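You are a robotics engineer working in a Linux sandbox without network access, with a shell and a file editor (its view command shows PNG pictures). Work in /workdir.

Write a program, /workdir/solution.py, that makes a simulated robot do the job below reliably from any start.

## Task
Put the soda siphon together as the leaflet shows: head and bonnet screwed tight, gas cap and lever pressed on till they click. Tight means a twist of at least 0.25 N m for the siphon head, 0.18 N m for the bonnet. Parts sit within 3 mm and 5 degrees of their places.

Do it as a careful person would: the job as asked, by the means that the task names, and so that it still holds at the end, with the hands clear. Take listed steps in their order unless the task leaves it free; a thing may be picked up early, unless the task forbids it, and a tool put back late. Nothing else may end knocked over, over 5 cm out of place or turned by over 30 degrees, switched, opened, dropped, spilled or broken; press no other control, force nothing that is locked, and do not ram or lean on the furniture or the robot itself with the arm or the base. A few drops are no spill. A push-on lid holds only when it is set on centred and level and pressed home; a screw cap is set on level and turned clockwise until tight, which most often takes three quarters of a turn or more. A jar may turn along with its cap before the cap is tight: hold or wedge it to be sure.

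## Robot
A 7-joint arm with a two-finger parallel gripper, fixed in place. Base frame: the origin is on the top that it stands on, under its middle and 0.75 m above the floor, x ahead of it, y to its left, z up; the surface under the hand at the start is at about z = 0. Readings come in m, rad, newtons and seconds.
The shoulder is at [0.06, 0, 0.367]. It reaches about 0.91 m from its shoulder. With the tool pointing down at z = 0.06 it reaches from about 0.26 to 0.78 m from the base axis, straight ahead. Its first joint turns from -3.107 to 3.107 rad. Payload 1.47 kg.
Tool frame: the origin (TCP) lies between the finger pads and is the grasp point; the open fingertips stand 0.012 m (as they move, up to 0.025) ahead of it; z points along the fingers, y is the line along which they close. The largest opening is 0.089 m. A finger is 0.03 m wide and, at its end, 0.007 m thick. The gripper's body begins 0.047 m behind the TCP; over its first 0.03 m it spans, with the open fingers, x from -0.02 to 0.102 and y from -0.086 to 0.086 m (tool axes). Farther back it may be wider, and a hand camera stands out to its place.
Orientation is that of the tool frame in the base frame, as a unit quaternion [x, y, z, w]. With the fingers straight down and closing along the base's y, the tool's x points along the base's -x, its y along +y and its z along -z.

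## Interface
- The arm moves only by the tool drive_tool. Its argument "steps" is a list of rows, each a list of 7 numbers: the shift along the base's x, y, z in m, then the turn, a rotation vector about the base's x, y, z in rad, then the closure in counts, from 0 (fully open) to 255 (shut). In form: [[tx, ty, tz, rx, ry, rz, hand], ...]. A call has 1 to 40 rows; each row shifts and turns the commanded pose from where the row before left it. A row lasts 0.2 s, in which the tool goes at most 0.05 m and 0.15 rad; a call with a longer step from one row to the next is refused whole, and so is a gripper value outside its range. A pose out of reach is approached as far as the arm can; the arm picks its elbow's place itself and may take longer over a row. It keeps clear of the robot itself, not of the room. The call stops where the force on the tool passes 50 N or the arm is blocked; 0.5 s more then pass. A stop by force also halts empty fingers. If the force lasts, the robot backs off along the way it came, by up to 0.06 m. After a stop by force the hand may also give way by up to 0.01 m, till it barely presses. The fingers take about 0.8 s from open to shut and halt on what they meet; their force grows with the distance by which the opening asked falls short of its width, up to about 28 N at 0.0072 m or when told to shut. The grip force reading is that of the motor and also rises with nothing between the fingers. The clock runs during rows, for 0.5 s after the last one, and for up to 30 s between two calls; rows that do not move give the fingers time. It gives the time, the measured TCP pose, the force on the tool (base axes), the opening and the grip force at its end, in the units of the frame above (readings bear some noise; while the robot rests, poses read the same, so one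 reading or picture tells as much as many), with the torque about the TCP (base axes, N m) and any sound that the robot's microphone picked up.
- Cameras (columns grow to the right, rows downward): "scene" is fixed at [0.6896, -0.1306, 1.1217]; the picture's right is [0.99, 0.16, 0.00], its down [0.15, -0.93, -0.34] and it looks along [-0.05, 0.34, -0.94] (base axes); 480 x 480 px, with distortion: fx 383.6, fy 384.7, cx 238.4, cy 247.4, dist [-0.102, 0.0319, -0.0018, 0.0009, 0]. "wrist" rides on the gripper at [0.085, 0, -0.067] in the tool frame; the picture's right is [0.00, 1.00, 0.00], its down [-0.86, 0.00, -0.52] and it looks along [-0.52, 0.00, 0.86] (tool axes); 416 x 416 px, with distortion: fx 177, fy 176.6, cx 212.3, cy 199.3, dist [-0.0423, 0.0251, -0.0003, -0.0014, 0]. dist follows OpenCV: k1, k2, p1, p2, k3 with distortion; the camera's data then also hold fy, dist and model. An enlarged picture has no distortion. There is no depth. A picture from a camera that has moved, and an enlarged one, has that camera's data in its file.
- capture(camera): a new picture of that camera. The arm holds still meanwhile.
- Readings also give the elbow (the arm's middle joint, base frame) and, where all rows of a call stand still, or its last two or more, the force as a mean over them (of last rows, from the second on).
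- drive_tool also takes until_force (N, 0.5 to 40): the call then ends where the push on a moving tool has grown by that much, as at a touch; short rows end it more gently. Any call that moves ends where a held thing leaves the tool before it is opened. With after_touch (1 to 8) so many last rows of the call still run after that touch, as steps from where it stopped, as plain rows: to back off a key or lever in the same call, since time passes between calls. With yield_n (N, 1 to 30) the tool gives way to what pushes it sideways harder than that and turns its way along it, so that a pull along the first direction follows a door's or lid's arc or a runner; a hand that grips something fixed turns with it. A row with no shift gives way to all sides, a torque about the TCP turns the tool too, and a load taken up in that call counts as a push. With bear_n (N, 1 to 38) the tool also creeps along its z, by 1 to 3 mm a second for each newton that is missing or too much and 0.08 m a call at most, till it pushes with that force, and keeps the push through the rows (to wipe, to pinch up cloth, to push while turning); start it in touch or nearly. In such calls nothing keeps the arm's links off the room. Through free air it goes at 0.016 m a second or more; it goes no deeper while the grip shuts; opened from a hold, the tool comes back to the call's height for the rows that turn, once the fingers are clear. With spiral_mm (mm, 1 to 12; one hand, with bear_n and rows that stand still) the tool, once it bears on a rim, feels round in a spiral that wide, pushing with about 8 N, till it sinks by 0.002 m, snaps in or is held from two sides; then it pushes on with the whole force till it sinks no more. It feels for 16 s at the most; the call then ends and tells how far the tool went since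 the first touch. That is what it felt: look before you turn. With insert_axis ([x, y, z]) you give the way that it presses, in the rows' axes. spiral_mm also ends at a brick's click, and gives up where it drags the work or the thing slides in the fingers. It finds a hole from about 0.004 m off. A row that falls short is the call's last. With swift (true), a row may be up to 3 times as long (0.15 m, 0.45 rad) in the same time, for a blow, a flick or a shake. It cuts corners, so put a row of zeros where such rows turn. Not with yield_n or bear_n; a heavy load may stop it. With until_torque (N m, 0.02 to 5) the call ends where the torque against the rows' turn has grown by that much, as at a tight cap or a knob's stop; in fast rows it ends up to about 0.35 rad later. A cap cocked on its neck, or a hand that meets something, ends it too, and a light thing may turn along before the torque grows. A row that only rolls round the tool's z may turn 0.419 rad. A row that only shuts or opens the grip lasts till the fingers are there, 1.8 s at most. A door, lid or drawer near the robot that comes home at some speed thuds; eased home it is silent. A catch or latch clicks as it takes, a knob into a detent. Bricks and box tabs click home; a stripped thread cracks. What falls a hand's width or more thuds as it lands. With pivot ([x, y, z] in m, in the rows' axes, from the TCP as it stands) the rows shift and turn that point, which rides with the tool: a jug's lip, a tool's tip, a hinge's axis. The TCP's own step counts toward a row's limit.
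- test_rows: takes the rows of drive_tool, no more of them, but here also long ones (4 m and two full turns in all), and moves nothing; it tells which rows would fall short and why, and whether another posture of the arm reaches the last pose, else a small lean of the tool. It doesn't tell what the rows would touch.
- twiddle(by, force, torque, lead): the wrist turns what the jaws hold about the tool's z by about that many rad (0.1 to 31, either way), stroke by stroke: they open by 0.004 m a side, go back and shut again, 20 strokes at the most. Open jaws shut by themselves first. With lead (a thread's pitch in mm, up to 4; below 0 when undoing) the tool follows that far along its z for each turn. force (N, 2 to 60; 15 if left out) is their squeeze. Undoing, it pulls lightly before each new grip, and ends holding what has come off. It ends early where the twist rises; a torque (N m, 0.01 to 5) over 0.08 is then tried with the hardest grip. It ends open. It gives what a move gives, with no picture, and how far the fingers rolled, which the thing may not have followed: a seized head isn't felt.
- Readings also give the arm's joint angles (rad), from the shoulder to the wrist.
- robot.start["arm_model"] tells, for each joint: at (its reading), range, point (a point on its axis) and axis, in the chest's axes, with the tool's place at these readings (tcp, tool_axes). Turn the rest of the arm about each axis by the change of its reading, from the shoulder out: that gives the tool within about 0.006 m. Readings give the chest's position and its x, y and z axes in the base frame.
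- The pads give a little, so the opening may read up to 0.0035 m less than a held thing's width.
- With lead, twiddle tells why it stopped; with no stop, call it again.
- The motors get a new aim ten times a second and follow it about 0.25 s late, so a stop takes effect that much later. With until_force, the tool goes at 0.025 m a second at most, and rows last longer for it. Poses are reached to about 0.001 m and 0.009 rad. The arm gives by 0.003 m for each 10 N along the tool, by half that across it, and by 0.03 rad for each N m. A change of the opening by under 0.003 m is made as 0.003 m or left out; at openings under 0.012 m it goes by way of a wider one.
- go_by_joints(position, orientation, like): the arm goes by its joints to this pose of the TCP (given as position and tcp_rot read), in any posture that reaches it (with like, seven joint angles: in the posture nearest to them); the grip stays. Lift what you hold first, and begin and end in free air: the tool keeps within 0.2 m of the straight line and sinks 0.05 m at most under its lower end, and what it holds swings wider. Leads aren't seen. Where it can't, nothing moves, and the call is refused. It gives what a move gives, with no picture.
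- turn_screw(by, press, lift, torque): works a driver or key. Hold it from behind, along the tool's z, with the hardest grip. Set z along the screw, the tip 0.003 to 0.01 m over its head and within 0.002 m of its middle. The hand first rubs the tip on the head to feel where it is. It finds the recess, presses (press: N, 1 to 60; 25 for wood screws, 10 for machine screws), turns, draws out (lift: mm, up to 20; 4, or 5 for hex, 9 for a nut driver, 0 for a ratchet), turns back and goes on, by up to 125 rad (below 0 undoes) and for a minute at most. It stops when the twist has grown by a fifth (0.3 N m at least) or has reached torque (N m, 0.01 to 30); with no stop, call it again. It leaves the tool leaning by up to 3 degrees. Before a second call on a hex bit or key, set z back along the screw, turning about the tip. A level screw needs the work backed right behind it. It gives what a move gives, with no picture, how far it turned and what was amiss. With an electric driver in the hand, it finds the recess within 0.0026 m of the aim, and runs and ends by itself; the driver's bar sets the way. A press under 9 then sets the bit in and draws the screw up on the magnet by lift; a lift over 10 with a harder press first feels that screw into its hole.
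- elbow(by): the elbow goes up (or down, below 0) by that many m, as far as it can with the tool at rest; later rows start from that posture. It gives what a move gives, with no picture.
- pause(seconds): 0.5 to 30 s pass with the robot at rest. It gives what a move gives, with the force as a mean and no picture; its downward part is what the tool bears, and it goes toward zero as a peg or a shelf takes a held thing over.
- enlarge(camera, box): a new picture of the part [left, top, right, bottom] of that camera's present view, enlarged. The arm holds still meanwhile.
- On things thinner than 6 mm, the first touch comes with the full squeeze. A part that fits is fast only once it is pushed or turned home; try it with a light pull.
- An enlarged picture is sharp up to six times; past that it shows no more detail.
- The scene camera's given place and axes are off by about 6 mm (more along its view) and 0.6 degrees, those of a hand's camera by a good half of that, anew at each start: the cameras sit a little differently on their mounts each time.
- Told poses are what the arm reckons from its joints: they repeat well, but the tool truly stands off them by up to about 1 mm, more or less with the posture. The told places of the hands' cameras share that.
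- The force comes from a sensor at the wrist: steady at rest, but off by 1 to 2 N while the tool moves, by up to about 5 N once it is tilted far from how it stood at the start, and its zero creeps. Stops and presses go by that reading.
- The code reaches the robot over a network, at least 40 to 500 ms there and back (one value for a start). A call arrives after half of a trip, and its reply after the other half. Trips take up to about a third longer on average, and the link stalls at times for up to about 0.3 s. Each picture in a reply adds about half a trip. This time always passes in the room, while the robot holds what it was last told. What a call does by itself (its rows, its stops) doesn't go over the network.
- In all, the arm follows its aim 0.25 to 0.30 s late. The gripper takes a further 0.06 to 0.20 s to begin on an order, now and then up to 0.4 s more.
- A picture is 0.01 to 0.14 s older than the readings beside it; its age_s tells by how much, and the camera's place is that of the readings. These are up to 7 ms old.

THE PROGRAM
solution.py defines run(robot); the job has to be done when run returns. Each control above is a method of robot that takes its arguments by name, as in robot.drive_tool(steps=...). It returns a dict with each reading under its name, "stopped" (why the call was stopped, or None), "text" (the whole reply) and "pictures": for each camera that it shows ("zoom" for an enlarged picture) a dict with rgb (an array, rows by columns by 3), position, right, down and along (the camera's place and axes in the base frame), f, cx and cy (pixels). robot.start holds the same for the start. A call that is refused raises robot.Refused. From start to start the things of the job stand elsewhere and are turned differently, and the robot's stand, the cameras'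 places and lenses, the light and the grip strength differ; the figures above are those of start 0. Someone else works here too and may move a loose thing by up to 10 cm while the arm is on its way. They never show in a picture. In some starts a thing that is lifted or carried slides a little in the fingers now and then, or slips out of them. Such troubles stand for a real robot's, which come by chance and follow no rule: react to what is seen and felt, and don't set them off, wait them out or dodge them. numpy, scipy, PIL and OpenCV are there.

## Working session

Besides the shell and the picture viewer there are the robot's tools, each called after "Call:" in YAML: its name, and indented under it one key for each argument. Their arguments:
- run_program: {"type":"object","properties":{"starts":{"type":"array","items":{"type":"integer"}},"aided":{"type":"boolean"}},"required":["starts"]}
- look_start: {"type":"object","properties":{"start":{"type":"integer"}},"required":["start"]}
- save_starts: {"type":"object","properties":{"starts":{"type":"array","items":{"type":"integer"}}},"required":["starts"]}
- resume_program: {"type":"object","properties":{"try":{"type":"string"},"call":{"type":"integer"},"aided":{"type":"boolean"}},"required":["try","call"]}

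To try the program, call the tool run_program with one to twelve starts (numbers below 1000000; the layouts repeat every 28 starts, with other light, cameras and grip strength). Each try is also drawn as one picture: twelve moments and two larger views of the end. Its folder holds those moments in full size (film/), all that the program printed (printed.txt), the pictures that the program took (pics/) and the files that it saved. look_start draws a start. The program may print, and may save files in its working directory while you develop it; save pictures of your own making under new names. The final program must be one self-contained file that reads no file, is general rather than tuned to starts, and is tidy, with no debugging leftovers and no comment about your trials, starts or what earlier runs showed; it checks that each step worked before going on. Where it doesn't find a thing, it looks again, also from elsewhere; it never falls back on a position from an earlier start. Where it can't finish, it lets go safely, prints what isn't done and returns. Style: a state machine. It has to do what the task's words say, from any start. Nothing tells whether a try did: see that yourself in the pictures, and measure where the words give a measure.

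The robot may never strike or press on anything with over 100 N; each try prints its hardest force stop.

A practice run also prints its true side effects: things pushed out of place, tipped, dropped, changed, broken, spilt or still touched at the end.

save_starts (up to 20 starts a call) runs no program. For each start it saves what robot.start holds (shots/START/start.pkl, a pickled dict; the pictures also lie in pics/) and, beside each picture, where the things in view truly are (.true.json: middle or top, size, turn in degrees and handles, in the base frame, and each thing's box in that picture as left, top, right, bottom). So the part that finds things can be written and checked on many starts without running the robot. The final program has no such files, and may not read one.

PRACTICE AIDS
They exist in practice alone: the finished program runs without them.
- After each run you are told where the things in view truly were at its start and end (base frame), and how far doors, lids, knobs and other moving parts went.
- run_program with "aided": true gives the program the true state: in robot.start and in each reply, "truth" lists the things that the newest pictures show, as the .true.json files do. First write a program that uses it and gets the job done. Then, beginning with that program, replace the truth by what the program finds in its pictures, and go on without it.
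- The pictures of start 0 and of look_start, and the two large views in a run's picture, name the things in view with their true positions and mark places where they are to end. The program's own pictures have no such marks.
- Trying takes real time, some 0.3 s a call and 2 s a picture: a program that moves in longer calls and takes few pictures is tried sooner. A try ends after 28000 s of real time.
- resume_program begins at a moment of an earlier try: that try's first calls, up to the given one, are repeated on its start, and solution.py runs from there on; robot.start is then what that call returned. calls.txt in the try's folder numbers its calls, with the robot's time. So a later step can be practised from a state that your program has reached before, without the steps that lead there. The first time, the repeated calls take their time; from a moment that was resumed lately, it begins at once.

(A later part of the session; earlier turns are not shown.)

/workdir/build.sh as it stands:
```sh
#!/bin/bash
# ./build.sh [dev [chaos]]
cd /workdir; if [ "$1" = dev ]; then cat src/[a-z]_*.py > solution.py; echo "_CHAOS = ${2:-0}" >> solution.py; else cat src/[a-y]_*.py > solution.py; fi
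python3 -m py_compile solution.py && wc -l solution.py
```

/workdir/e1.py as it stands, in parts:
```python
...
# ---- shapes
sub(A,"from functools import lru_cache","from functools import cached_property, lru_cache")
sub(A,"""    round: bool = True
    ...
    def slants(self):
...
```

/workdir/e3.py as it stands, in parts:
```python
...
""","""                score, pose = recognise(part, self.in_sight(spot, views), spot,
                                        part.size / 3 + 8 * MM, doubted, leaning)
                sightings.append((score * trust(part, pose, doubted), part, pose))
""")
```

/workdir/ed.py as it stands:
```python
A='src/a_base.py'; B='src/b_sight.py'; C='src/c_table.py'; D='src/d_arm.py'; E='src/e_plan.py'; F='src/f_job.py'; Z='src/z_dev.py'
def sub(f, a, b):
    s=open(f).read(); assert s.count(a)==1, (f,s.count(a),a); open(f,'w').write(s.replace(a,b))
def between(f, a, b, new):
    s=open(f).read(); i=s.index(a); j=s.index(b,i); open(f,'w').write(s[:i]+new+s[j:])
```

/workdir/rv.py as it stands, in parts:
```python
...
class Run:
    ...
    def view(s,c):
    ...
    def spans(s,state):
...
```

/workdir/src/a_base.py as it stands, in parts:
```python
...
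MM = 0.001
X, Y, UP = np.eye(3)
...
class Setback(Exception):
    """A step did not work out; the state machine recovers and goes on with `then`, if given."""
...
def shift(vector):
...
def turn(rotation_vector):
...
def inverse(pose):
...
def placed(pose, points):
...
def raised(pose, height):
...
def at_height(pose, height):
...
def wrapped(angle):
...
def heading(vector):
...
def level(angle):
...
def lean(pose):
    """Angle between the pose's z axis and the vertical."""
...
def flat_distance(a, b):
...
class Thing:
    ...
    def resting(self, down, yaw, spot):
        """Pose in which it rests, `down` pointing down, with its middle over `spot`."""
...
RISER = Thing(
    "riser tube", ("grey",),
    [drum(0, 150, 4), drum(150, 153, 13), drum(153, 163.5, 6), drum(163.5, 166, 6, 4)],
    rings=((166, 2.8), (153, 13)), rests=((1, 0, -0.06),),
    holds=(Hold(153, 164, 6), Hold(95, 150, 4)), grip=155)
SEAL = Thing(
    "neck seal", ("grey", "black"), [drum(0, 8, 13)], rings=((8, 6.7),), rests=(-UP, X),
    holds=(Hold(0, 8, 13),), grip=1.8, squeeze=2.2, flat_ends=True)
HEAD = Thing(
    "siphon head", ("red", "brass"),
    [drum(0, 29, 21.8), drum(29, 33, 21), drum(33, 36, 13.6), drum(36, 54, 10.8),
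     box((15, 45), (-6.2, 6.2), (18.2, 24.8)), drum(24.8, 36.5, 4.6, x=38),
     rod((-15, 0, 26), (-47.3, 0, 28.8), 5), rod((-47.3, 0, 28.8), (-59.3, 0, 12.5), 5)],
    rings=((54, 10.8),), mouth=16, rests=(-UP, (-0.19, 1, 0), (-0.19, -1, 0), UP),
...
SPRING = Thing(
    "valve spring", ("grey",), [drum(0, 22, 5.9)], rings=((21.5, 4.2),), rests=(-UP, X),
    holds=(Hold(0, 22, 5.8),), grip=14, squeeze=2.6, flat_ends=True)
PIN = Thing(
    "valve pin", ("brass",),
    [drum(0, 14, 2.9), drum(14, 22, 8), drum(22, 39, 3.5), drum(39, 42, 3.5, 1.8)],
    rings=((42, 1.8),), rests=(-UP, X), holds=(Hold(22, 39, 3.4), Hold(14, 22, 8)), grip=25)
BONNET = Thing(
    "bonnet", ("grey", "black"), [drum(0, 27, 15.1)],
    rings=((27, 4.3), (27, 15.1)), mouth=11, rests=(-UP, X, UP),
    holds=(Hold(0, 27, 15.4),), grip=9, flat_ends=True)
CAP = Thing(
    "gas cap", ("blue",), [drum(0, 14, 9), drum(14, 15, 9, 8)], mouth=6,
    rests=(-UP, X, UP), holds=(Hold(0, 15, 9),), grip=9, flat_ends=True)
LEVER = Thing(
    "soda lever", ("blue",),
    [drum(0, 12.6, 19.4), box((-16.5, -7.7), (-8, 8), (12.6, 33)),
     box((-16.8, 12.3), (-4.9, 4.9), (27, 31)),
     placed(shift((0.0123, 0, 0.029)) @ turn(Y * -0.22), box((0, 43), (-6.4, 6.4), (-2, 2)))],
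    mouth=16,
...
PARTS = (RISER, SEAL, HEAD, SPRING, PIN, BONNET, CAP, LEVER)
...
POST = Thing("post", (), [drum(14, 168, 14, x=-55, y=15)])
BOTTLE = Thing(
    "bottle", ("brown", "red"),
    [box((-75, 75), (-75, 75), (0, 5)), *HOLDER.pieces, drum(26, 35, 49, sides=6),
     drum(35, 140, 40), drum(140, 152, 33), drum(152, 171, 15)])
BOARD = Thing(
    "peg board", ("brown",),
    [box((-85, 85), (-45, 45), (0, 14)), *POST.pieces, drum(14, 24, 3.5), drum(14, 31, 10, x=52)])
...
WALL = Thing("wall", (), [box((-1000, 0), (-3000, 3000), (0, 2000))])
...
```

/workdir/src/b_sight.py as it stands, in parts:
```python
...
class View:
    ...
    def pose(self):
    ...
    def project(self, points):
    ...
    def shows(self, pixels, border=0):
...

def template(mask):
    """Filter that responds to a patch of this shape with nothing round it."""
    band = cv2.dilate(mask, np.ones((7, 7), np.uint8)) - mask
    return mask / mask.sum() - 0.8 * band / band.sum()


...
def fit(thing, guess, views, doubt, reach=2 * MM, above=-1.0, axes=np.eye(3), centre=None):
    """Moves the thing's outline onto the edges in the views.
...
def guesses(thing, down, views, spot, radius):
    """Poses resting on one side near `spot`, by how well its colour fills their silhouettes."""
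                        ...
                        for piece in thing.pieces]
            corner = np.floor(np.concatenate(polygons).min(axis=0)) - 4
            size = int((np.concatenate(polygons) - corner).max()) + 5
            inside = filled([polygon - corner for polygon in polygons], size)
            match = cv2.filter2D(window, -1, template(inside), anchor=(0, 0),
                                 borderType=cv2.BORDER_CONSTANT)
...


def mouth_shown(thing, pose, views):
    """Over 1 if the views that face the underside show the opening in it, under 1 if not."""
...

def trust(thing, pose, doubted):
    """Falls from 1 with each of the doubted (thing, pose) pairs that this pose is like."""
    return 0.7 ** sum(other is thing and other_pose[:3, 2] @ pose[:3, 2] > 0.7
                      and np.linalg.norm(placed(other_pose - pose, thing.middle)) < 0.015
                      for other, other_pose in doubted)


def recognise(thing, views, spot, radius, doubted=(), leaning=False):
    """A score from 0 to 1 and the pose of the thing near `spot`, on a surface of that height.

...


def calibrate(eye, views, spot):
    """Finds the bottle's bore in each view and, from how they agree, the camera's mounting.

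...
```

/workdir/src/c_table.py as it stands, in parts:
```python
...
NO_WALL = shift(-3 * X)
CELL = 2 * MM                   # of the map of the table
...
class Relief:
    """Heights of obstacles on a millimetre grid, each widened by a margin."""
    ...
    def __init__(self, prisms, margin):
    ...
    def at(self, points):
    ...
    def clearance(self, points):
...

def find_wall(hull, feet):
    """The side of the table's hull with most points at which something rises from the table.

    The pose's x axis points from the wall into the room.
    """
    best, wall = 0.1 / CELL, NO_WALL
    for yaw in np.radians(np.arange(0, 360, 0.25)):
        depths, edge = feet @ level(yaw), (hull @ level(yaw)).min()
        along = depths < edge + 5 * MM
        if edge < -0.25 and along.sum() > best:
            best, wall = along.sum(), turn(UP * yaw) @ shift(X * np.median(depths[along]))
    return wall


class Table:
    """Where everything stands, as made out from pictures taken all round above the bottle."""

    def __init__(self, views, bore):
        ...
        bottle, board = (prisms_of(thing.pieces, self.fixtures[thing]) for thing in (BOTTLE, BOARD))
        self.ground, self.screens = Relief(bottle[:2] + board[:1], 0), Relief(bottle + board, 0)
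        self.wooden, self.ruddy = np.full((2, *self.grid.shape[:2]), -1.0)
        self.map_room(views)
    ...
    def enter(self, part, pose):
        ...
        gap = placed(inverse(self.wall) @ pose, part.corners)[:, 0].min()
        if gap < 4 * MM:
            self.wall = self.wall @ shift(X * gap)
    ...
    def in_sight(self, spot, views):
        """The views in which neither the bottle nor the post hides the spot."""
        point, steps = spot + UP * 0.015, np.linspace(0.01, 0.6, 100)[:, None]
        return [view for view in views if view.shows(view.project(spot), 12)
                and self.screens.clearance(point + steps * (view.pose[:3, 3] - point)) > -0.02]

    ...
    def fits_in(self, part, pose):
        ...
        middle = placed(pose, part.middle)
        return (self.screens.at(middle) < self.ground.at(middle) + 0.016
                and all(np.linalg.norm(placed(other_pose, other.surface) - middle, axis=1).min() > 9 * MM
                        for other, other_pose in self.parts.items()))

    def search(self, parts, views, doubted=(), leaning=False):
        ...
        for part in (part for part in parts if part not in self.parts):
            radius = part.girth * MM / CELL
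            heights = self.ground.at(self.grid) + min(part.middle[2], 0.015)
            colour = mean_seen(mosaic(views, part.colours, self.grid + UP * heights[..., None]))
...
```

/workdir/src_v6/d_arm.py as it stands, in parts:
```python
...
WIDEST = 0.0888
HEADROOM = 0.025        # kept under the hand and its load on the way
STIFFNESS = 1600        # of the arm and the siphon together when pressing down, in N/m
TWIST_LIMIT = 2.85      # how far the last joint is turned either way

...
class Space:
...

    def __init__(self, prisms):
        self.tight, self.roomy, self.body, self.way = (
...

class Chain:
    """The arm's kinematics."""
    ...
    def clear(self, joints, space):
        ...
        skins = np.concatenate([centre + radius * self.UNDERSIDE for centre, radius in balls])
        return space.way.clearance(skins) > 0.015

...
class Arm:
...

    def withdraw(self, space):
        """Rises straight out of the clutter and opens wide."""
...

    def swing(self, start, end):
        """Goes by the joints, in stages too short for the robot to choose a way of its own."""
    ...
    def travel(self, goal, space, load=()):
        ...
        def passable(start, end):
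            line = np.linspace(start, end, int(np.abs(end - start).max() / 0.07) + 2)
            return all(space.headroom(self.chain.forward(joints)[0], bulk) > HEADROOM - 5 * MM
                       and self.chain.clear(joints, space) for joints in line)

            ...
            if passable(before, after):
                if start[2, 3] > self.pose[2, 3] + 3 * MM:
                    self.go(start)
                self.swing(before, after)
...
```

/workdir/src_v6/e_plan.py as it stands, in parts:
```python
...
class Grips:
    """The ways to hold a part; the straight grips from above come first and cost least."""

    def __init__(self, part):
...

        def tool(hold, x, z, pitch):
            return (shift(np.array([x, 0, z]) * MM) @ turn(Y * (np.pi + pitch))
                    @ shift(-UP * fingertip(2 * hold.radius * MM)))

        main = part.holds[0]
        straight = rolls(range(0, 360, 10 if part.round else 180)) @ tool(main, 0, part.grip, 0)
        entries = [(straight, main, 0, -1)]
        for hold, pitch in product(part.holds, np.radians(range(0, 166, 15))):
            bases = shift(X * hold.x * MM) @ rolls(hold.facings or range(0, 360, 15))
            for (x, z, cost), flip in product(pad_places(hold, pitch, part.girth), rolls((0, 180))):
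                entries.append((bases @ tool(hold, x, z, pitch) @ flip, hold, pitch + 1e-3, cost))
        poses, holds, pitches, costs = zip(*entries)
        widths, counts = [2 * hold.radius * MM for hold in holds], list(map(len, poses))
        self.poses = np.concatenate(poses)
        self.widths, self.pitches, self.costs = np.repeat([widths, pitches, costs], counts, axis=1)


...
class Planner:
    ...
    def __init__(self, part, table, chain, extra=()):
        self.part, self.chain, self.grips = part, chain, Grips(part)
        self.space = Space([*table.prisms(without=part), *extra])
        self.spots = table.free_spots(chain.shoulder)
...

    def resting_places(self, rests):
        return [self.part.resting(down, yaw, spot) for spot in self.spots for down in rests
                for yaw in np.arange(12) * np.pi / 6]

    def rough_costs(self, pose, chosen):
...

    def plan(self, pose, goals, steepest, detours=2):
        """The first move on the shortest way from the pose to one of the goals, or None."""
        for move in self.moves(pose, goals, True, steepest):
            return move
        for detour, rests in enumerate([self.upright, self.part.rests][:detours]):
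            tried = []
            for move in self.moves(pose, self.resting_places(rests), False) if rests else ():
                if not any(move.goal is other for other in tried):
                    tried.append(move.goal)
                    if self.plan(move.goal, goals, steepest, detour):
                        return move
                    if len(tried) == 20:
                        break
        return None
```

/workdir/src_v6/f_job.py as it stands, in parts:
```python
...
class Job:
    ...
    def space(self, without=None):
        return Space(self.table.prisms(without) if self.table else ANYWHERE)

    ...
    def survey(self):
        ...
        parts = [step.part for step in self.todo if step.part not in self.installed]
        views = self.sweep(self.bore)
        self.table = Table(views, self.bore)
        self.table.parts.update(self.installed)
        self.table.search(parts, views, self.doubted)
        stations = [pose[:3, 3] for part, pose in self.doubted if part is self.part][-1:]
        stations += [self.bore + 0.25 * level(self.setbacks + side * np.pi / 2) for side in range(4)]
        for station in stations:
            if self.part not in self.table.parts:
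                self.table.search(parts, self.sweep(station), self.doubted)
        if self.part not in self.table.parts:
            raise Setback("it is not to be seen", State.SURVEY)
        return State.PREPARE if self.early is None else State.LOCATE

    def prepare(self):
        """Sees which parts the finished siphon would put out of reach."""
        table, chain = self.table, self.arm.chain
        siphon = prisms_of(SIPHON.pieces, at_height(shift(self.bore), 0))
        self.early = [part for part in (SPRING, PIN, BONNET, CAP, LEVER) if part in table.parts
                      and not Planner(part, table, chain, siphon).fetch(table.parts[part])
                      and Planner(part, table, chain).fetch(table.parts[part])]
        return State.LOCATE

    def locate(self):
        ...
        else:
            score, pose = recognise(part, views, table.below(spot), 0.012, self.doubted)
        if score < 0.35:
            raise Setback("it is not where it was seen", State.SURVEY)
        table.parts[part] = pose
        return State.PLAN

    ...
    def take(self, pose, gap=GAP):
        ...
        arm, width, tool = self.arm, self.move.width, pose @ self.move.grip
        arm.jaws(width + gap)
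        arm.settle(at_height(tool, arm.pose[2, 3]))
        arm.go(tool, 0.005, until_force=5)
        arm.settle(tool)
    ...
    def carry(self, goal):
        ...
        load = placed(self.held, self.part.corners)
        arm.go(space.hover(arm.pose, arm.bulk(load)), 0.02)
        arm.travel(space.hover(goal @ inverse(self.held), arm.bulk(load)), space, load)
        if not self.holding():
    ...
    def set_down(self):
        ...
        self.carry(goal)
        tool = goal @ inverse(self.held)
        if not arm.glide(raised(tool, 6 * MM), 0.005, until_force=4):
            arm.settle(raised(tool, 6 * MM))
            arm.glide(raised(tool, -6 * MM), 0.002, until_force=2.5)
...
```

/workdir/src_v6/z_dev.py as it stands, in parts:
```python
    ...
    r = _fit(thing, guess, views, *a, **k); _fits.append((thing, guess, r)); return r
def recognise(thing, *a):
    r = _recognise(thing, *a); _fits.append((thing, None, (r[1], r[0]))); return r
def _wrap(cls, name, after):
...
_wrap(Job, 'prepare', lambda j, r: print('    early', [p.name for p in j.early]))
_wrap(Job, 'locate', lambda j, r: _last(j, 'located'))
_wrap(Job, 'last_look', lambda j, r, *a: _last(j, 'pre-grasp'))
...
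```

View /workdir/v/a.png

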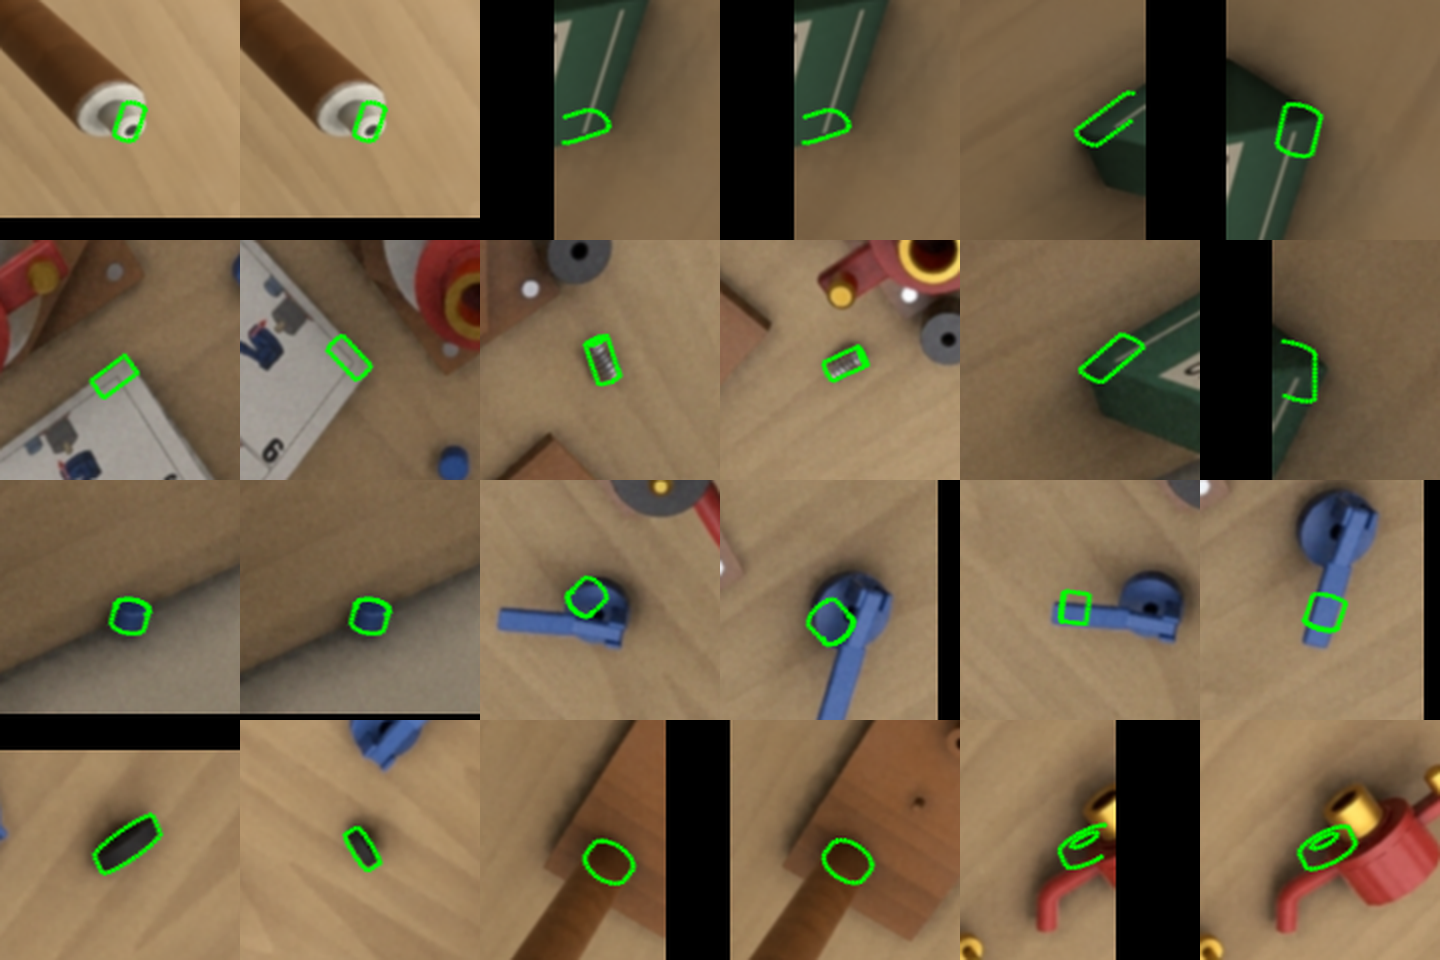

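```bash
cd /workdir && cat > e4.py <<'E'
from ed import *
sub(B,'''def template(mask):
    """Filter that responds to a patch of this shape with nothing round it."""
    band = cv2.dilate(mask, np.ones((7, 7), np.uint8)) - mask
    return mask / mask.sum() - 0.8 * band / band.sum()
''','''def template(mask, gap=0):
    """Filter that responds to a patch of this shape with nothing round it, beyond a blurred gap."""
    inner, outer = (cv2.dilate(mask, np.ones((2 * width + 1,) * 2, np.uint8)) for width in (gap, gap + 3))
    return mask / mask.sum() - (0.8 + 0.7 * gap) * (outer - inner) / (outer - inner).sum()
''')
sub(B,"""min(axis=0)) - 4
            size = int((np.concatenate(polygons) - corner).max()) + 5""","""min(axis=0)) - 5
            size = int((np.concatenate(polygons) - corner).max()) + 6""")
sub(B,"template(inside), anchor","template(inside, 1), anchor")
sub(C,"""        self.ground, self.screens = Relief(bottle[:2] + board[:1], 0), Relief(bottle + board, 0)
""","""        rack = prisms_of(POST.pieces, raised(self.fixtures[BOARD], 0.025))
        self.ground = Relief(bottle[:2] + board[:1], 0)
        self.screens = Relief(bottle[2:] + rack, 3 * MM)
""")
sub(C,"""        point, steps = spot + UP * 0.015, np.linspace(0.01, 0.6, 100)[:, None]
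        return [view for view in views if view.shows(view.project(spot), 12)
                and self.screens.clearance(point + steps * (view.pose[:3, 3] - point)) > -0.02]""",
"""        steps = np.linspace(0.05, 0.8, 100)[:, None]
        return [view for view in views if view.shows(view.project(spot), 12)
                and self.screens.clearance(spot + steps * (view.pose[:3, 3] - spot)) > 0]""")
sub(C,"""        return (self.screens.at(middle) < self.ground.at(middle) + 0.016
                and all(np.linalg.norm(placed(other_pose, other.surface) - middle, axis=1).min() > 9 * MM
                        for other, other_pose in self.parts.items()))""",
"""        return self.screens.at(middle) == 0 and all(
            np.linalg.norm(placed(other_pose, other.surface) - middle, axis=1).min() > 9 * MM
            for other, other_pose in self.parts.items())""")
E
python3 e4.py; python3 t27.py; python3 t24.py
```

```text
026_start17 [0.638, 0.393, 0.011] wall 0.44105092184949335
    0.4 [637.7 392.4   0. ] 2 0
    0.36 [945.7 348.4   0. ] 1 90
    0.31 [245.7 248.4   0. ] 4 94
027_start13 [0.434, 0.117, 0.006] wall 0.4360000000000007
    0.34 [429.8 116.8   0. ] 3 96
    0.24 [175.8 528.8   0. ] 2 89
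    0.22 [507.8 304.8   0. ] 4 94
027_start13 [0.362, 0.624, 0.009] wall 0.4360000000000007
    0.89 [357.8 618.8   0. ] 1 90
    0.18 [637.8  34.8   0. ] 5 88
    0.0 [659.8  74.8   0. ] 5 0
027_start12 [0.305, -0.068, 0.012] wall 0.43470059773771774
    0.74 [301.  -69.2   0. ] 4 91
    0.35 [401.   22.8   0. ] 5 93
    0.35 [ 739.  -201.2   14. ] 4 91
027_start4 siphon head False 0.21 100.6 116 [ 0.2  2.1 -1.5] foot 0.0 cpu 0.9
027_start4 siphon head True 0.57 116.8 116 [0.5 0.6 0.8] foot 0.0 cpu 7.5
027_start8 riser tube False 0.68 91.4 92 [-0.5  0.1 -1.3] foot 0.0 cpu 0.4
027_start8 riser tube True 0.47 91.9 92 [-0.7  0.2  0.8] foot 1.5 cpu 7.6
027_start10 riser tube False 0.79 86.4 87 [ 1.8 -0.4  0.2] foot 0.0 cpu 0.6
027_start10 riser tube True 0.5 86.3 87 [ 1.7 -0.3  0.3] foot 0.0 cpu 9.6
027_start13 valve spring False 0.4 88.3 90 [-0.5 -0.4  0.2] foot 0.0 cpu 0.2
027_start13 valve spring True 0.28 43.2 90 [-0.8 -0.7  6.1] foot 0.0 cpu 0.9
```

```bash
cd /workdir && cat > e5.py <<'E'
from ed import *
between(B,"def recognise(","def calibrate(",'''def recognise(thing, views, spot, radius, belief, leaning=False):
    """A score from 0 to 1 and the pose of the thing near `spot`, on a surface of that height.

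    It is taken to rest on one of its sides, or else to be `leaning` in any way. Rival poses
    are weighed by the function `belief`.
    """
    downs = [] if not views else thing.slants() if leaning else thing.rests
    options = [(likeness, guess, down) for down in downs
               for likeness, guess in guesses(thing, down, views, spot, radius) if likeness > 0.15]
    sightings = [(0.0, np.eye(4))]
    for likeness, guess, down in sorted(options, key=first, reverse=True)[:10]:
        tilt, lift = (0.2, 5) if leaning else (0.01 if abs(down[2]) == 1 else 0.06, 1)
        pose, support = fit(thing, guess, views, (5 * MM, 5 * MM, lift * MM, tilt, tilt, 0.2),
                            reach=np.clip(thing.size / 8, 2 * MM, 6 * MM))
        score = mouth_shown(thing, pose, views) * np.sqrt(likeness) * support
        foot = thing.foot(pose)
        sightings.append((0.65 * score, raised(pose, max(0, -foot))) if leaning
                         else (score, raised(pose, spot[2] - foot)))
    return max(sightings, key=lambda seen: seen[0] * belief(seen[1]))


''')
sub(B,'''def trust(thing, pose, doubted):
    """Falls from 1 with each of the doubted (thing, pose) pairs that this pose is like."""
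    return 0.7 ** sum(other is thing and other_pose[:3, 2] @ pose[:3, 2] > 0.7
                      and np.linalg.norm(placed(other_pose - pose, thing.middle)) < 0.015
                      for other, other_pose in doubted)
''','''def trust(thing, doubted, upright, pose):
    """Weight of a pose; it falls with each of the doubted (thing, pose) pairs that it is like."""
    doubts = sum(other is thing and np.linalg.norm(placed(other_pose - pose, thing.middle)) < 0.015
                 and (other_pose[:3, 2] @ pose[:3, 2] > 0.7 or np.trace(other_pose) == 1)
                 for other, other_pose in doubted)
    return 0.7 ** doubts * (upright if lean(pose) < 0.1 else 1)
'''.replace("""                 and (other_pose[:3, 2] @ pose[:3, 2] > 0.7 or np.trace(other_pose) == 1)
                 for other""","""                 and other_pose[:3, 2] @ pose[:3, 2] > 0.7 for other"""))
sub(A,"from functools import cached_property, lru_cache","from functools import cached_property, lru_cache, partial")
sub(C,"""            radius = part.girth * MM / CELL
""","""            radius, belief = part.girth * MM / CELL, partial(trust, part, doubted, 1.2)
""")
sub(C,"""                                        part.size / 3 + 8 * MM, doubted, leaning)
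                sightings.append((score * trust(part, pose, doubted), part, pose))""","""                                        part.size / 3 + 8 * MM, belief, leaning)
                sightings.append((score * belief(pose), part, pose))""")
# ---- arm
sub(D,"""HEADROOM = 0.025        # kept under the hand and its load on the way
""","""HEADROOM = 0.025        # kept under the hand and its load on the way
ELBOW_ROOM = 0.15       # kept between the tool and the wall on the way
""")
between(D,"    def __init__(self, prisms):","class Chain:",'''    def __init__(self, prisms, wall=NO_WALL):
        self.wall, self.way = wall, Relief(prisms, 15 * MM)
        self.tight, self.roomy, self.body = (
            Relief(prisms + prisms_of(WALL.pieces, wall), margin * MM) for margin in (1.5, 5, 8))

    def admits(self, tool, hand):
        return (self.tight.clearance(placed(tool, hand.fingers)) > 1.2 * MM
                and self.body.clearance(placed(tool, hand.body)) > 6 * MM)

    def from_wall(self, points):
        return placed(inverse(self.wall), points)[..., 0].min()

    def passes(self, tool, points):
        return (self.way.clearance(placed(tool, points)) > HEADROOM - 5 * MM
                and self.from_wall(tool[:3, 3]) > ELBOW_ROOM - 0.02)

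    def hover(self, tool, points):
        """The lowest pose above `tool`, and off the wall, from which it is safe to travel."""
        short = max(0, ELBOW_ROOM - self.from_wall(tool[:3, 3]))
        stretch = [shift(self.wall[:3, 0] * off) @ tool for off in (*np.arange(0, short, 0.02), short)]
        headroom = min(self.way.clearance(placed(pose, points)) for pose in stretch)
        return raised(stretch[-1], max(0, HEADROOM + 2 * MM - headroom))


''')
sub(D,"return space.way.clearance(skins) > 0.015","return space.way.clearance(skins) > 0.015 and space.from_wall(skins) > 0.02")
between(D,"    def withdraw(self, space):","    def swing(",'''    def cross(self, goal):
        """Goes sideways until the tool is over the goal."""
        if flat_distance(self.pose[:3, 3], goal[:3, 3]) > 5 * MM:
            self.go(at_height(goal, self.pose[2, 3]), 0.01, until_force=5)

    def withdraw(self, space):
        """Rises straight out of the clutter, leaves the wall and opens wide."""
        above = space.hover(self.pose, opened_from(self.opening).whole)
        if self.glide(at_height(self.pose, above[2, 3])):
            self.go(at_height(self.pose, above[2, 3]))
        self.cross(above)
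        self.jaws(WIDEST)

''')
sub(D,"""            return all(space.headroom(self.chain.forward(joints)[0], bulk) > HEADROOM - 5 * MM
                       and self.chain.clear(joints, space) for joints in line)""","""            return all(space.passes(self.chain.forward(joints)[0], bulk)
                       and self.chain.clear(joints, space) for joints in line)""")
sub(D,"""                if start[2, 3] > self.pose[2, 3] + 3 * MM:
                    self.go(start)""","""                if np.linalg.norm((start - self.pose)[:3, 3]) > 3 * MM:
                    self.go(start)""")
# ---- grips
sub(E,"""        def tool(hold, x, z, pitch):
            return (shift(np.array([x, 0, z]) * MM) @ turn(Y * (np.pi + pitch))
                    @ shift(-UP * fingertip(2 * hold.radius * MM)))

        main = part.holds[0]
        straight = rolls(range(0, 360, 10 if part.round else 180)) @ tool(main, 0, part.grip, 0)
        entries = [(straight, main, 0, -1)]
        for hold, pitch in product(part.holds, np.radians(range(0, 166, 15))):
            bases = shift(X * hold.x * MM) @ rolls(hold.facings or range(0, 360, 15))
            for (x, z, cost), flip in product(pad_places(hold, pitch, part.girth), rolls((0, 180))):
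                entries.append((bases @ tool(hold, x, z, pitch) @ flip, hold, pitch + 1e-3, cost))
        poses, holds, pitches, costs = zip(*entries)
        widths, counts = [2 * hold.radius * MM for hold in holds], list(map(len, poses))
        self.poses = np.concatenate(poses)
        self.widths, self.pitches, self.costs = np.repeat([widths, pitches, costs], counts, axis=1)
""","""        def tool(width, x, z, pitch):
            return (shift(np.array([x, 0, z]) * MM) @ turn(Y * (np.pi + pitch))
                    @ shift(-UP * fingertip(width)))

        width, flips = 2 * part.holds[0].radius * MM, rolls((0, 180))
        bases = rolls(range(0, 360, 10 if part.round else 180))
        entries = [(bases @ tool(width, 0, part.grip, 0), width, 0, -1)]
        for hold, pitch in product(part.holds, np.radians(range(0, 166, 15))):
            width = 2 * hold.radius * MM
            bases = shift(X * hold.x * MM) @ rolls(hold.facings or range(0, 360, 15))
            for (x, z, cost), flip in product(pad_places(hold, pitch, part.girth), flips):
                entries.append((bases @ tool(width, x, z, pitch) @ flip, width, pitch + 1e-3, cost))
        if part.flat_ends:
            width, girth = 2 * part.middle[2], part.girth
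            bases = shift(part.middle) @ rolls(range(0, 360, 10)) @ turn(X * np.pi / 2)
            for x, z, flip in product(range(-12, 13), np.arange(2 - girth, girth - 3), flips):
                cost = 1 + (abs(x) / 3 + z) / girth
                entries.append((bases @ tool(width, x, z, 0) @ flip, width, np.pi, cost))
        poses, *figures = zip(*entries)
        self.poses = np.concatenate(poses)
        self.widths, self.pitches, self.costs = np.repeat(figures, list(map(len, poses)), axis=1)
""")
sub(E,'''"""The ways to hold a part; the straight grips from above come first and cost least."""''',
 '''"""The ways to hold a part: straight from above, aslant, or by its ends, in order of cost."""''')
sub(E,"self.space = Space([*table.prisms(without=part), *extra])","self.space = Space([*table.prisms(without=part), *extra], table.wall)")
# ---- job
sub(F,"        return Space(self.table.prisms(without) if self.table else ANYWHERE)","        return Space(self.table.prisms(without), self.table.wall) if self.table else Space(ANYWHERE)")
between(F,"        views = self.sweep(self.bore)\n        self.table = Table(views","    def prepare(",'''        stations = [pose[:3, 3] for part, pose in self.doubted if part is self.part][-1:]
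        stations += [self.bore + 0.3 * level(self.setbacks + side * np.pi / 2) for side in range(4)]
        for station in (self.bore, *stations):
            views = self.sweep(station)
            if station is self.bore:
                self.table = Table(views, self.bore)
                self.table.parts.update(self.installed)
            else:
                self.table.map_room(views)
            self.table.search(parts, views, self.doubted)
            self.table.search([self.part], views, self.doubted, leaning=True)
            if self.part in self.table.parts:
                return State.PREPARE if self.early is None else State.LOCATE
        self.doubted.clear()
        raise Setback("it is not to be seen", State.SURVEY)

''')
sub(F,"""            score, pose = recognise(part, views, table.below(spot), 0.012, self.doubted)
        if score < 0.35:
            raise Setback("it is not where it was seen", State.SURVEY)
        table.parts[part] = pose
""","""            spot, belief = table.below(spot), partial(trust, part, self.doubted, 1)
            measure = partial(recognise, part, table.in_sight(spot, views), spot, 0.014, belief)
            score, pose = measure()
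            if score < 0.5:
                score, pose = max((score, pose), measure(leaning=True), key=first)
        if score < 0.3:
            raise Setback("it is not where it was seen", State.SURVEY)
        table.enter(part, pose)
""")
sub(F,"""        arm.jaws(width + gap)
        arm.settle(at_height""","""        arm.jaws(width + gap)
        arm.cross(tool)
        arm.settle(at_height""")
sub(F,"""        arm.go(space.hover(arm.pose, arm.bulk(load)), 0.02)
""","""        above = space.hover(arm.pose, arm.bulk(load))
        arm.go(at_height(arm.pose, above[2, 3]), 0.02)
        arm.cross(above)
""")
sub(F,"""        tool = goal @ inverse(self.held)
        if not arm.glide""","""        tool = goal @ inverse(self.held)
        arm.cross(tool)
        if not arm.glide""")
sub(Z,"""def recognise(thing, *a):
    r = _recognise(thing, *a); _fits.append((thing, None, (r[1], r[0]))); return r""","""def recognise(thing, *a, **k):
    r = _recognise(thing, *a, **k); _fits.append((thing, None, (r[1], r[0]))); return r""")
sub(Z,"_wrap(Job, 'locate', lambda j, r: _last(j, 'located'))","""def _located(j, r):
    seen = [f for f in _fits if f[1] is None]
    if seen: _fits.append(max(seen, key=lambda f: f[2][1]))
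    _last(j, 'located' + ' leaning' * (len(seen) > 1 and seen[1][2][1] > seen[0][2][1]))
_wrap(Job, 'locate', _located)""")
E
python3 e5.py && ./build.sh dev && grep -n "headroom" src/*.py; cat t10.sh t10.py | head -60
```

```text
1881 solution.py
src/d_arm.py:75:        headroom = min(self.way.clearance(placed(pose, points)) for pose in stretch)
src/d_arm.py:76:        return raised(stretch[-1], max(0, HEADROOM + 2 * MM - headroom))
export OMP_NUM_THREADS=1; (python3 t10.py 0 1 2 3 4 5 6 7 8 9 > v/o1 2>&1 &  python3 t10.py 10 11 12 13 14 15 16 17 18 19 > v/o2 2>&1; wait); cat v/o1 v/o2
from off import *
TH={t.name:t for t in (*PARTS,BOTTLE,BOARD,STAND)}
def table(s):
    d=pickle.load(open(f'v/table{s}.pkl','rb')); tb=Table.__new__(Table); tb.__dict__.update(d)
    tb.parts={TH[k]:v for k,v in d['parts'].items()}; tb.fixtures={TH[k]:v for k,v in d['fixtures'].items()}
    tb.ground=Relief([prisms_of(t.pieces,tb.fixtures[t])[0] for t in (BOTTLE,BOARD)],0); return tb
if __name__=='__main__':
  for s in map(int,sys.argv[1:]):
    tb=table(s); ch=Chain(pickle.load(open(f'shots/{s}/start.pkl','rb'))); T=data(s)[-1]['truth']
    for p in PARTS[1:]:
        tp=truepose(p,T[p.name]); tb.parts[p]=raised(tp,tb.ground.at(tp[:3,3])-p.foot(tp))
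    o=f'{s}:'
    base=shift(tb.bore*[1,1,0])@turn(UP*s)
    siphon=prisms_of(SIPHON.pieces,base); t0=time.time()
    for p in (SPRING,PIN,BONNET,CAP,LEVER):
        if not Planner(p,tb,ch,siphon).fetch(tb.parts[p]):
            m=Planner(p,tb,ch).fetch(tb.parts[p]); o+=f' early {p.name} {bool(m)} {time.time()-t0:.0f}s'
            if m: tb.parts[p]=m.goal
    for st in STEPS:
        p=st.part; seat=base@shift((st.offset*MM,0,st.seat*MM)); pose=tb.parts[p]
        goals=[at_height(seat,max(st.seat,st.deepest)*MM)@turn(UP*a) for a in (np.arange(12)*np.pi/6 if p is not LEVER else [0])]
        t0=time.time(); pl=Planner(p,tb,ch); w=''
        for k in range(4):
            m=pl.plan(pose,goals,1.58*st.inside)
            if m is None: w+=' FAIL'; break
            tl=lambda P:round(np.degrees(np.pi-lean(P@m.grip)))
            if not(m.final and tl(pose)==0 and k==0): w+=f' {tl(pose)}>{tl(m.goal)}'+('' if m.final else 'L' if lean(m.goal)>.1 else 'S')
            if m.final: break
            pose=m.goal
        if w: o+=f' |{p.name[-4:]}{w} {time.time()-t0:.0f}s'
        tb.parts[p]=seat
    print(o,flush=True)
```

```bash
cd /workdir && (python3 t25.py 027_start4 027_start8 027_start10 027_start12 027_start13 025_start6 025_start7 025_start9 > v/o1.txt 2>&1 &  python3 t25.py 026_start0 026_start2 026_start5 026_start11 026_start12 026_start14 026_start15 026_start16 026_start17 026_start19 025_start18 027_start1 027_start3 > v/o2.txt 2>&1; wait); cat v/o1.txt v/o2.txt | cut -c5-160
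```

```text
start4 42 riser tube wall 436.4 yaw -0.1 18s  []
start4 207 siphon head wall 435.7 yaw -0.6 16s  ['siphon head e4 lean 95/116']
start8 40 riser tube wall 437.2 yaw 0.2 27s  []
start8 79 riser tube wall 438.0 yaw -0.0 20s  ['riser tube e0 lean 90/92']
start10 39 riser tube wall 438.0 yaw 0.0 19s  []
start10 76 riser tube wall 438.0 yaw 0.1 24s  ['riser tube e3 lean 86/87']
start12 41 riser tube wall 432.6 yaw -0.6 11s  ['riser tube e7 lean 0/0']
start12 77 riser tube wall 432.6 yaw -0.6 13s  ['riser tube e6 lean 0/0']
start12 146 neck seal wall 434.7 yaw -0.6 15s  ['neck seal e2 lean 91/90']
start13 41 riser tube wall 437.2 yaw -0.1 20s  []
start13 105 neck seal wall 433.7 yaw -0.7 20s  ['neck seal e2 lean 0/180']
start13 178 siphon head wall 436.0 yaw -0.1 18s  ['siphon head e2 lean 90/90']
start13 243 siphon head wall 436.0 yaw -0.2 22s  ['siphon head e1 lean 90/90']
start13 409 valve spring wall 434.9 yaw -0.3 17s  ['valve spring e0 lean 90/90']
start13 508 valve spring wall 436.0 yaw -0.2 16s  ['valve spring e1 lean 0/90']
start13 644 valve spring wall 436.0 yaw -0.2 11s  ['valve spring e2 lean 0/90']
start13 746 bonnet wall 433.8 yaw -0.6 12s  ['bonnet e1 lean 95/90']
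start13 902 gas cap wall 436.0 yaw -0.3 7s  ['gas cap e3 lean 90/87']
start6 16 riser tube wall 432.0 yaw -0.1 16s  []
start6 124 siphon head wall 432.0 yaw -0.1 13s  ['siphon head e2 lean 180/180']
start7 15 riser tube wall 430.3 yaw -0.7 20s  []
start9 17 riser tube wall 436.3 yaw 0.8 16s  []
start9 316 bonnet wall 3456.4 yaw 44.4 11s  []
start0 40 riser tube wall 435.8 yaw -0.4 21s  []
start2 42 riser tube wall 436.0 yaw 0.0 17s  []
start5 41 riser tube wall 436.3 yaw 0.5 18s  ['riser tube e6 lean 0/0']
start11 40 riser tube wall 435.3 yaw -0.4 19s  ['neck seal e6 lean 94/0']
start12 41 riser tube wall 432.6 yaw -0.6 14s  ['riser tube e9 lean 0/0']
start14 41 riser tube wall 435.8 yaw -0.4 11s  []
start14 74 valve pin wall 435.9 yaw -0.7 12s  ['valve pin e1 lean 88/90']
start14 106 valve pin wall 435.9 yaw -0.7 13s  ['valve pin e1 lean 91/90']
start14 139 valve pin wall 435.8 yaw -0.8 13s  ['valve pin e1 lean 91/90']
start14 265 siphon head wall 435.9 yaw -0.5 14s  []
start15 39 riser tube wall 433.9 yaw -0.0 19s  []
start16 41 riser tube wall 442.0 yaw -0.0 20s  ['gas cap e5 lean 0/0']
start17 39 riser tube wall 441.1 yaw -0.0 21s  []
start17 100 neck seal wall 440.9 yaw -0.1 16s  []
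start17 502 soda lever wall 441.2 yaw 0.2 7s  []
start19 41 riser tube wall 438.7 yaw -1.1 13s  []
start18 15 riser tube wall 437.6 yaw -0.6 17s  []
start18 139 neck seal wall 437.9 yaw -0.5 17s  []
start18 271 siphon head wall 437.5 yaw -0.6 12s  []
start1 40 riser tube wall 439.7 yaw -0.3 15s  []
start3 39 riser tube wall 436.8 yaw 0.2 14s  []
```

```bash
cd /workdir && cat > e6.py <<'E'
from ed import *
between(C,"def find_wall(","class Table:",'''def find_wall(hull, feet):
    """The side of the table's hull with most points at which something rises from the table.

    The pose's x axis points from the wall into the room.
    """
    sides = [(feet[feet @ level(yaw) < edge + 6 * MM], yaw) for yaw in np.arange(0, 6.28, 0.005)
             if (edge := (hull @ level(yaw)).min()) < -0.25]
    points, yaw = max(sides, key=lambda side: len(side[0]))
    if len(points) * CELL < 0.06:
        return NO_WALL
    middle = points.mean(axis=0)
    slope = np.polyfit((points - middle) @ level(yaw + np.pi / 2), points @ level(yaw), 1)[0]
    return shift(middle) @ turn(UP * (yaw - slope))


''')
sub(C,"if gap < 4 * MM:","if gap < 0.01:")
sub(F,"self.bore + 0.3 * level(self.setbacks","self.bore + 0.25 * level(self.setbacks")
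E
python3 e6.py; cat > t28.py <<'E'
from t25 import *
def chain(tb,ch,p,pose):
    st=next(s for s in STEPS if s.part is p); base=at_height(shift(tb.bore),0)
    old=dict(tb.parts); wall=tb.wall
    for s in STEPS[:STEPS.index(st)]: tb.parts[s.part]=base@shift((s.offset*MM,0,s.seat*MM))
    seat=base@shift((st.offset*MM,0,max(st.seat,st.deepest)*MM)); goals=[seat@turn(UP*a) for a in (np.arange(12)*np.pi/6 if p is not LEVER else [0])]
    t0=time.time(); w=''
    for k in range(4):
        tb.enter(p,pose); m=Planner(p,tb,ch).plan(pose,goals,1.58*st.inside)
        if m is None: w+=' FAIL'; break
        tl=lambda P:round(np.degrees(np.pi-lean(P@m.grip)))
        w+=f' {tl(pose)}>{tl(m.goal)} w{m.width*1000:.0f}'+('' if m.final else 'L' if lean(m.goal)>.1 else 'S')
        if m.final: break
        pose=m.goal
    tb.parts=old; tb.wall=wall
    return f'{p.name[-4:]}{w} {time.time()-t0:.0f}s'
def setup(name):
    r=Run(name); a,b,p=next(r.spans('survey')); v=r.views(a,b)[:12]; tb=Table(v,bore_of(r)); tb.search(PARTS,v); return r,tb,Chain(r.start)
if __name__=='__main__':
  for name in sys.argv[1:]:
    r,tb,ch=setup(name); W=tb.wall
    print(name,'wall',placed(inverse(W),tb.bore)[0],np.degrees(wrapped(4*(heading(W[:3,0])-heading(tb.fixtures[BOTTLE][:3,0])))/4))
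    spot=tb.free_spots(ch.shoulder)[0]; wy=heading(W[:3,0])
    print('  open:',' | '.join(chain(tb,ch,p,p.resting(d,1.0,spot)) for p,d in ((SEAL,X),(HEAD,(0,.9,.44)),(HEAD,UP),(RISER,RISER.rests[0]),(LEVER,LEVER.rests[1]),(LEVER,LEVER.rests[3]),(LEVER,LEVER.rests[4]),(CAP,UP),(BONNET,UP))),flush=True)
    foot=W[:3,3]
    print('  wall:',foot*1000,' | '.join(chain(tb,ch,p,p.resting(X,wy+np.pi/2+a,foot+W[:3,0]*(p.girth*MM+np.sin(a)*p.middle[2]))) for p,a in ((SEAL,0),(CAP,0),(CAP,.3),(BONNET,0),(BONNET,1.57),(CAP,1.57))),flush=True)
    Bd=tb.fixtures[BOARD]; by=heading(Bd[:3,0])
    print('  board:',' | '.join(chain(tb,ch,p,p.resting(X,by,placed(Bd,np.array([.05,.045+p.girth*MM,0])))) for p in (SEAL,CAP,BONNET,SPRING,PIN)),flush=True)
E
(python3 t28.py 027_start13 > v/o1.txt 2>&1 &  python3 t28.py 026_start14 > v/o2.txt 2>&1; wait); cat v/o1.txt v/o2.txt
```

```text
027_start13 wall 0.43737918866107417 -0.029582382937332563
  open: seal FAIL 8s | head 26>11 w44L 45>45 w22S 0>0 w44 5s | head FAIL 21s | tube 15>90 w12 1s | ever FAIL 5s | ever FAIL 10s | ever 7>7 w39L 53>45 w13S 0>0 w16 2s |  cap FAIL 7s | nnet FAIL 9s
  wall: [302.3 630.9   0. ] seal FAIL 7s |  cap FAIL 1s |  cap FAIL 0s | nnet 50>50 w27L 45>45 w31S 0>0 w31 2s | nnet 15>15 w31L 30>60 w31S 0>0 w31 2s |  cap FAIL 1s
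  board: seal FAIL 7s |  cap FAIL 5s | nnet 0>0 w27L 30>60 w31S 0>0 w31 4s | ring FAIL 1s |  pin FAIL 1s
026_start14 wall 0.4367077770566292 0.0211013093507491
  open: seal FAIL 7s | head 30>4 w44L 35>60 w22S 0>0 w44 5s | head FAIL 16s | tube 12>75 w12 1s | ever FAIL 3s | ever FAIL 7s | ever 38>60 w13S 0>0 w16 0s |  cap FAIL 6s | nnet FAIL 8s
  wall: [ 581.3 -732.7    0. ] seal FAIL 0s |  cap FAIL 0s |  cap FAIL 0s | nnet FAIL 0s | nnet FAIL 0s |  cap FAIL 0s
  board: seal FAIL 4s |  cap FAIL 4s | nnet 20>20 w27L 61>30 w31S 0>0 w31 2s | ring FAIL 0s |  pin FAIL 1s
```

```bash
cd /workdir && cat > e7.py <<'E'
from ed import *
sub(E,'''    def resting_places(self, rests):
        return [self.part.resting(down, yaw, spot) for spot in self.spots for down in rests
                for yaw in np.arange(12) * np.pi / 6]
''','''    def resting_places(self, rests, gap=0.0):
        return [raised(self.part.resting(down, yaw, spot), gap)
                for spot in self.spots for down in rests for yaw in np.arange(12) * np.pi / 6]
''')
s=open(E).read(); s=s[:s.index("    def plan(self")]
s+='''    def plan(self, pose, goals, steepest, detours=2):
        """The first move on the shortest way from the pose to one of the goals, or None.

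        Where the table is in the way of the fingers, a part is let go just above it.
        """
        for move in self.moves(pose, goals, True, steepest):
            return move
        for detour, rests in enumerate([self.upright, self.part.rests][:detours]):
            for gap, down in product((0, 8 * MM), rests):
                tried = []
                for move in self.moves(pose, self.resting_places([down], gap), False):
                    if not any(move.goal is other for other in tried):
                        tried.append(move.goal)
                        if self.plan(raised(move.goal, -gap), goals, steepest, detour):
                            return move
                        if len(tried) == (4 if detour else 20):
                            break
        return None
'''
open(E,'w').write(s)
E
python3 e7.py; sed -i "s/+('' if m.final else 'L' if lean(m.goal)>.1 else 'S')/+('' if m.final else ('L' if lean(m.goal)>.1 else 'S')+'^'*int(p.foot(m.goal)>.004))/; s/        pose=m.goal/        pose=raised(m.goal,-p.foot(m.goal))/; s/foot=W\[:3,3\]/foot=W[:3,3]+W[:3,1]*(placed(inverse(W),np.array([.3,0,0]))[1] if name[-2:]=='14' else 0)*0/" t28.py
(python3 t28.py 027_start13 > v/o1.txt 2>&1 &  python3 t28.py 026_start17 > v/o2.txt 2>&1; wait); cat v/o1.txt v/o2.txt
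```

```text
027_start13 wall 0.43737918866107417 -0.029582382937332563
  open: seal FAIL 9s | head 26>11 w44L 46>45 w22S 0>0 w44 5s | head 30>61 w44L 30>60 w22S 0>0 w44 5s | tube 15>90 w12 1s | ever FAIL 10s | ever 39>39 w39L 53>45 w13S 0>0 w16 11s | ever 7>7 w39L 23>75 w13S 0>0 w16 4s |  cap FAIL 5s | nnet 45>47 w31L^ 30>60 w31S 0>0 w31 6s
  wall: [302.3 630.9   0. ] seal FAIL 4s |  cap FAIL 1s |  cap FAIL 1s | nnet 50>50 w27L 45>45 w31S 0>0 w31 2s | nnet 15>15 w31L 45>45 w31S 0>0 w31 1s |  cap FAIL 1s
  board: seal FAIL 7s |  cap FAIL 6s | nnet 0>0 w27L 30>60 w31S 0>0 w31 3s | ring FAIL 1s |  pin FAIL 2s
026_start17 wall 0.4413774493894695 0.1274277300681053
  open: seal FAIL 9s | head 30>4 w44L 30>60 w22S 0>0 w44 6s | head 45>45 w44L 39>60 w22S 0>0 w44 5s | tube 12>75 w12 1s | ever FAIL 6s | ever FAIL 14s | ever 7>7 w39L 53>45 w13S 0>0 w16 3s |  cap FAIL 4s | nnet FAIL 6s
  wall: [757.   -1.7   0. ] seal FAIL 3s |  cap FAIL 3s |  cap FAIL 1s | nnet 20>20 w27L 30>60 w31S 0>0 w31 1s | nnet 15>15 w31L 30>60 w31S 0>0 w31 1s |  cap FAIL 1s
  board: seal FAIL 5s |  cap 10>10 w15L^ 60>30 w18S^ 0>0 w18 5s | nnet 0>0 w27L 45>45 w31S 0>0 w31 3s | ring FAIL 1s |  pin FAIL 1s
```

```bash
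cd /workdir && sed -i 's/product((0, 8 \* MM), rests)/product((0, 9 * MM), rests)/' src/e_plan.py && cat > t29.py <<'E'
from t28 import *
r,tb,ch=setup('027_start13'); W=tb.wall; wy=heading(W[:3,0]); foot=W[:3,3]
for p in (CAP,SEAL):
    pose=p.resting(X,wy+np.pi/2,foot+W[:3,0]*p.girth*MM); tb.enter(p,pose); pl=Planner(p,tb,ch); g=pl.grips
    idx=np.flatnonzero(g.pitches>3); c=pl.rough_costs(pose,idx); ok=idx[np.isfinite(c)]; print(p.name,len(idx),len(ok))
    for i in ok[:6]: print(np.degrees(np.pi-lean(pose@g.poses[i])),pl.room_for(pose,g.poses[i],g.widths[i]),pl.in_reach(pose,g.poses[i],g.widths[i]),g.costs[i])
    tools=pose@g.poses[idx]; h=gripping(g.widths[idx[0]])
    tips=h.tips@tools[:,:3,:3].transpose(0,2,1)+tools[:,None,:3,3]; kn=h.knobs@tools[:,:3,:3].transpose(0,2,1)+tools[:,None,:3,3]
    m=np.minimum(tips[...,2].min(1),placed(inverse(tb.wall),tips)[...,0].min(1)); m=np.minimum(m,placed(inverse(tb.wall),kn)[...,0].min(1)-.006); m=np.minimum(m,kn[...,2].min(1)-.006)
    for k in np.argsort(-m)[:5]: print('   ',m[k]*1000,np.degrees(np.pi-lean(tools[k])),tips[k,:,2].min()*1000,placed(inverse(tb.wall),tips[k])[:,0].min()*1000,pl.space.tight.clearance(tips[k]),pl.space.body.clearance(kn[k]),ch.strain(tools[k]))
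E
python3 t29.py
```

```text
gas cap 23400 5
70.0 True False 2.0
59.99999999999996 True False 1.740740740740741
29.999999999999993 True False 1.7777777777777777
29.999999999999993 True False 1.8148148148148149
29.999999999999993 True False 1.8518518518518516
    2.3214667648843443 29.999999999999993 2.3214667648843443 2.834745962155605 0.0023214667648843446 0.034441547654630644 0.7636082701203881
    2.321466764884317 59.99999999999996 2.8347459621556186 2.321466764884317 -1.9694524411167424 0.021873729810778154 0.7296974007999398
    1.9687205583711793 59.99999999999996 1.9687205583711793 2.8214667648843728 0.0019687205583711793 0.021007704406993715 0.7296841739708243
    1.968720558371162 29.999999999999993 2.8214667648843452 1.968720558371162 -1.9811785332351157 0.034941547654630645 0.7645223622704058
    1.8214667648843719 59.99999999999996 3.700771365940058 1.8214667648843719 -1.968586415712958 0.022739755214562594 0.7297129032309786
neck seal 37800 346
59.99999999999996 False False 1.8461538461538463
70.0 False False 1.8461538461538463
59.99999999999996 False False 1.9230769230769231
70.0 False False 1.9230769230769231
59.99999999999996 False False 2.0
70.0 False False 2.0
    8.817914661978502 29.999999999999993 8.817914661978502 9.43077136594006 0.006817914661978505 0.041102540378443846 0.7515663214586626
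    8.817914661978454 59.99999999999996 9.430771365940057 8.817914661978454 0.009430771365940057 0.02856475521456259 0.7165787841976949
    8.564745962155628 59.99999999999996 8.564745962155628 9.317914661978621 0.008564745962155628 0.02769872981077816 0.7165596037560569
    8.564745962155618 29.999999999999993 9.317914661978504 8.564745962155618 0.007317914661978505 0.041602540378443846 0.7524876277047168
    8.31791466197851 59.99999999999996 10.2967967697245 8.31791466197851 0.0102967967697245 0.029430780618347033 0.7166002825691536
```

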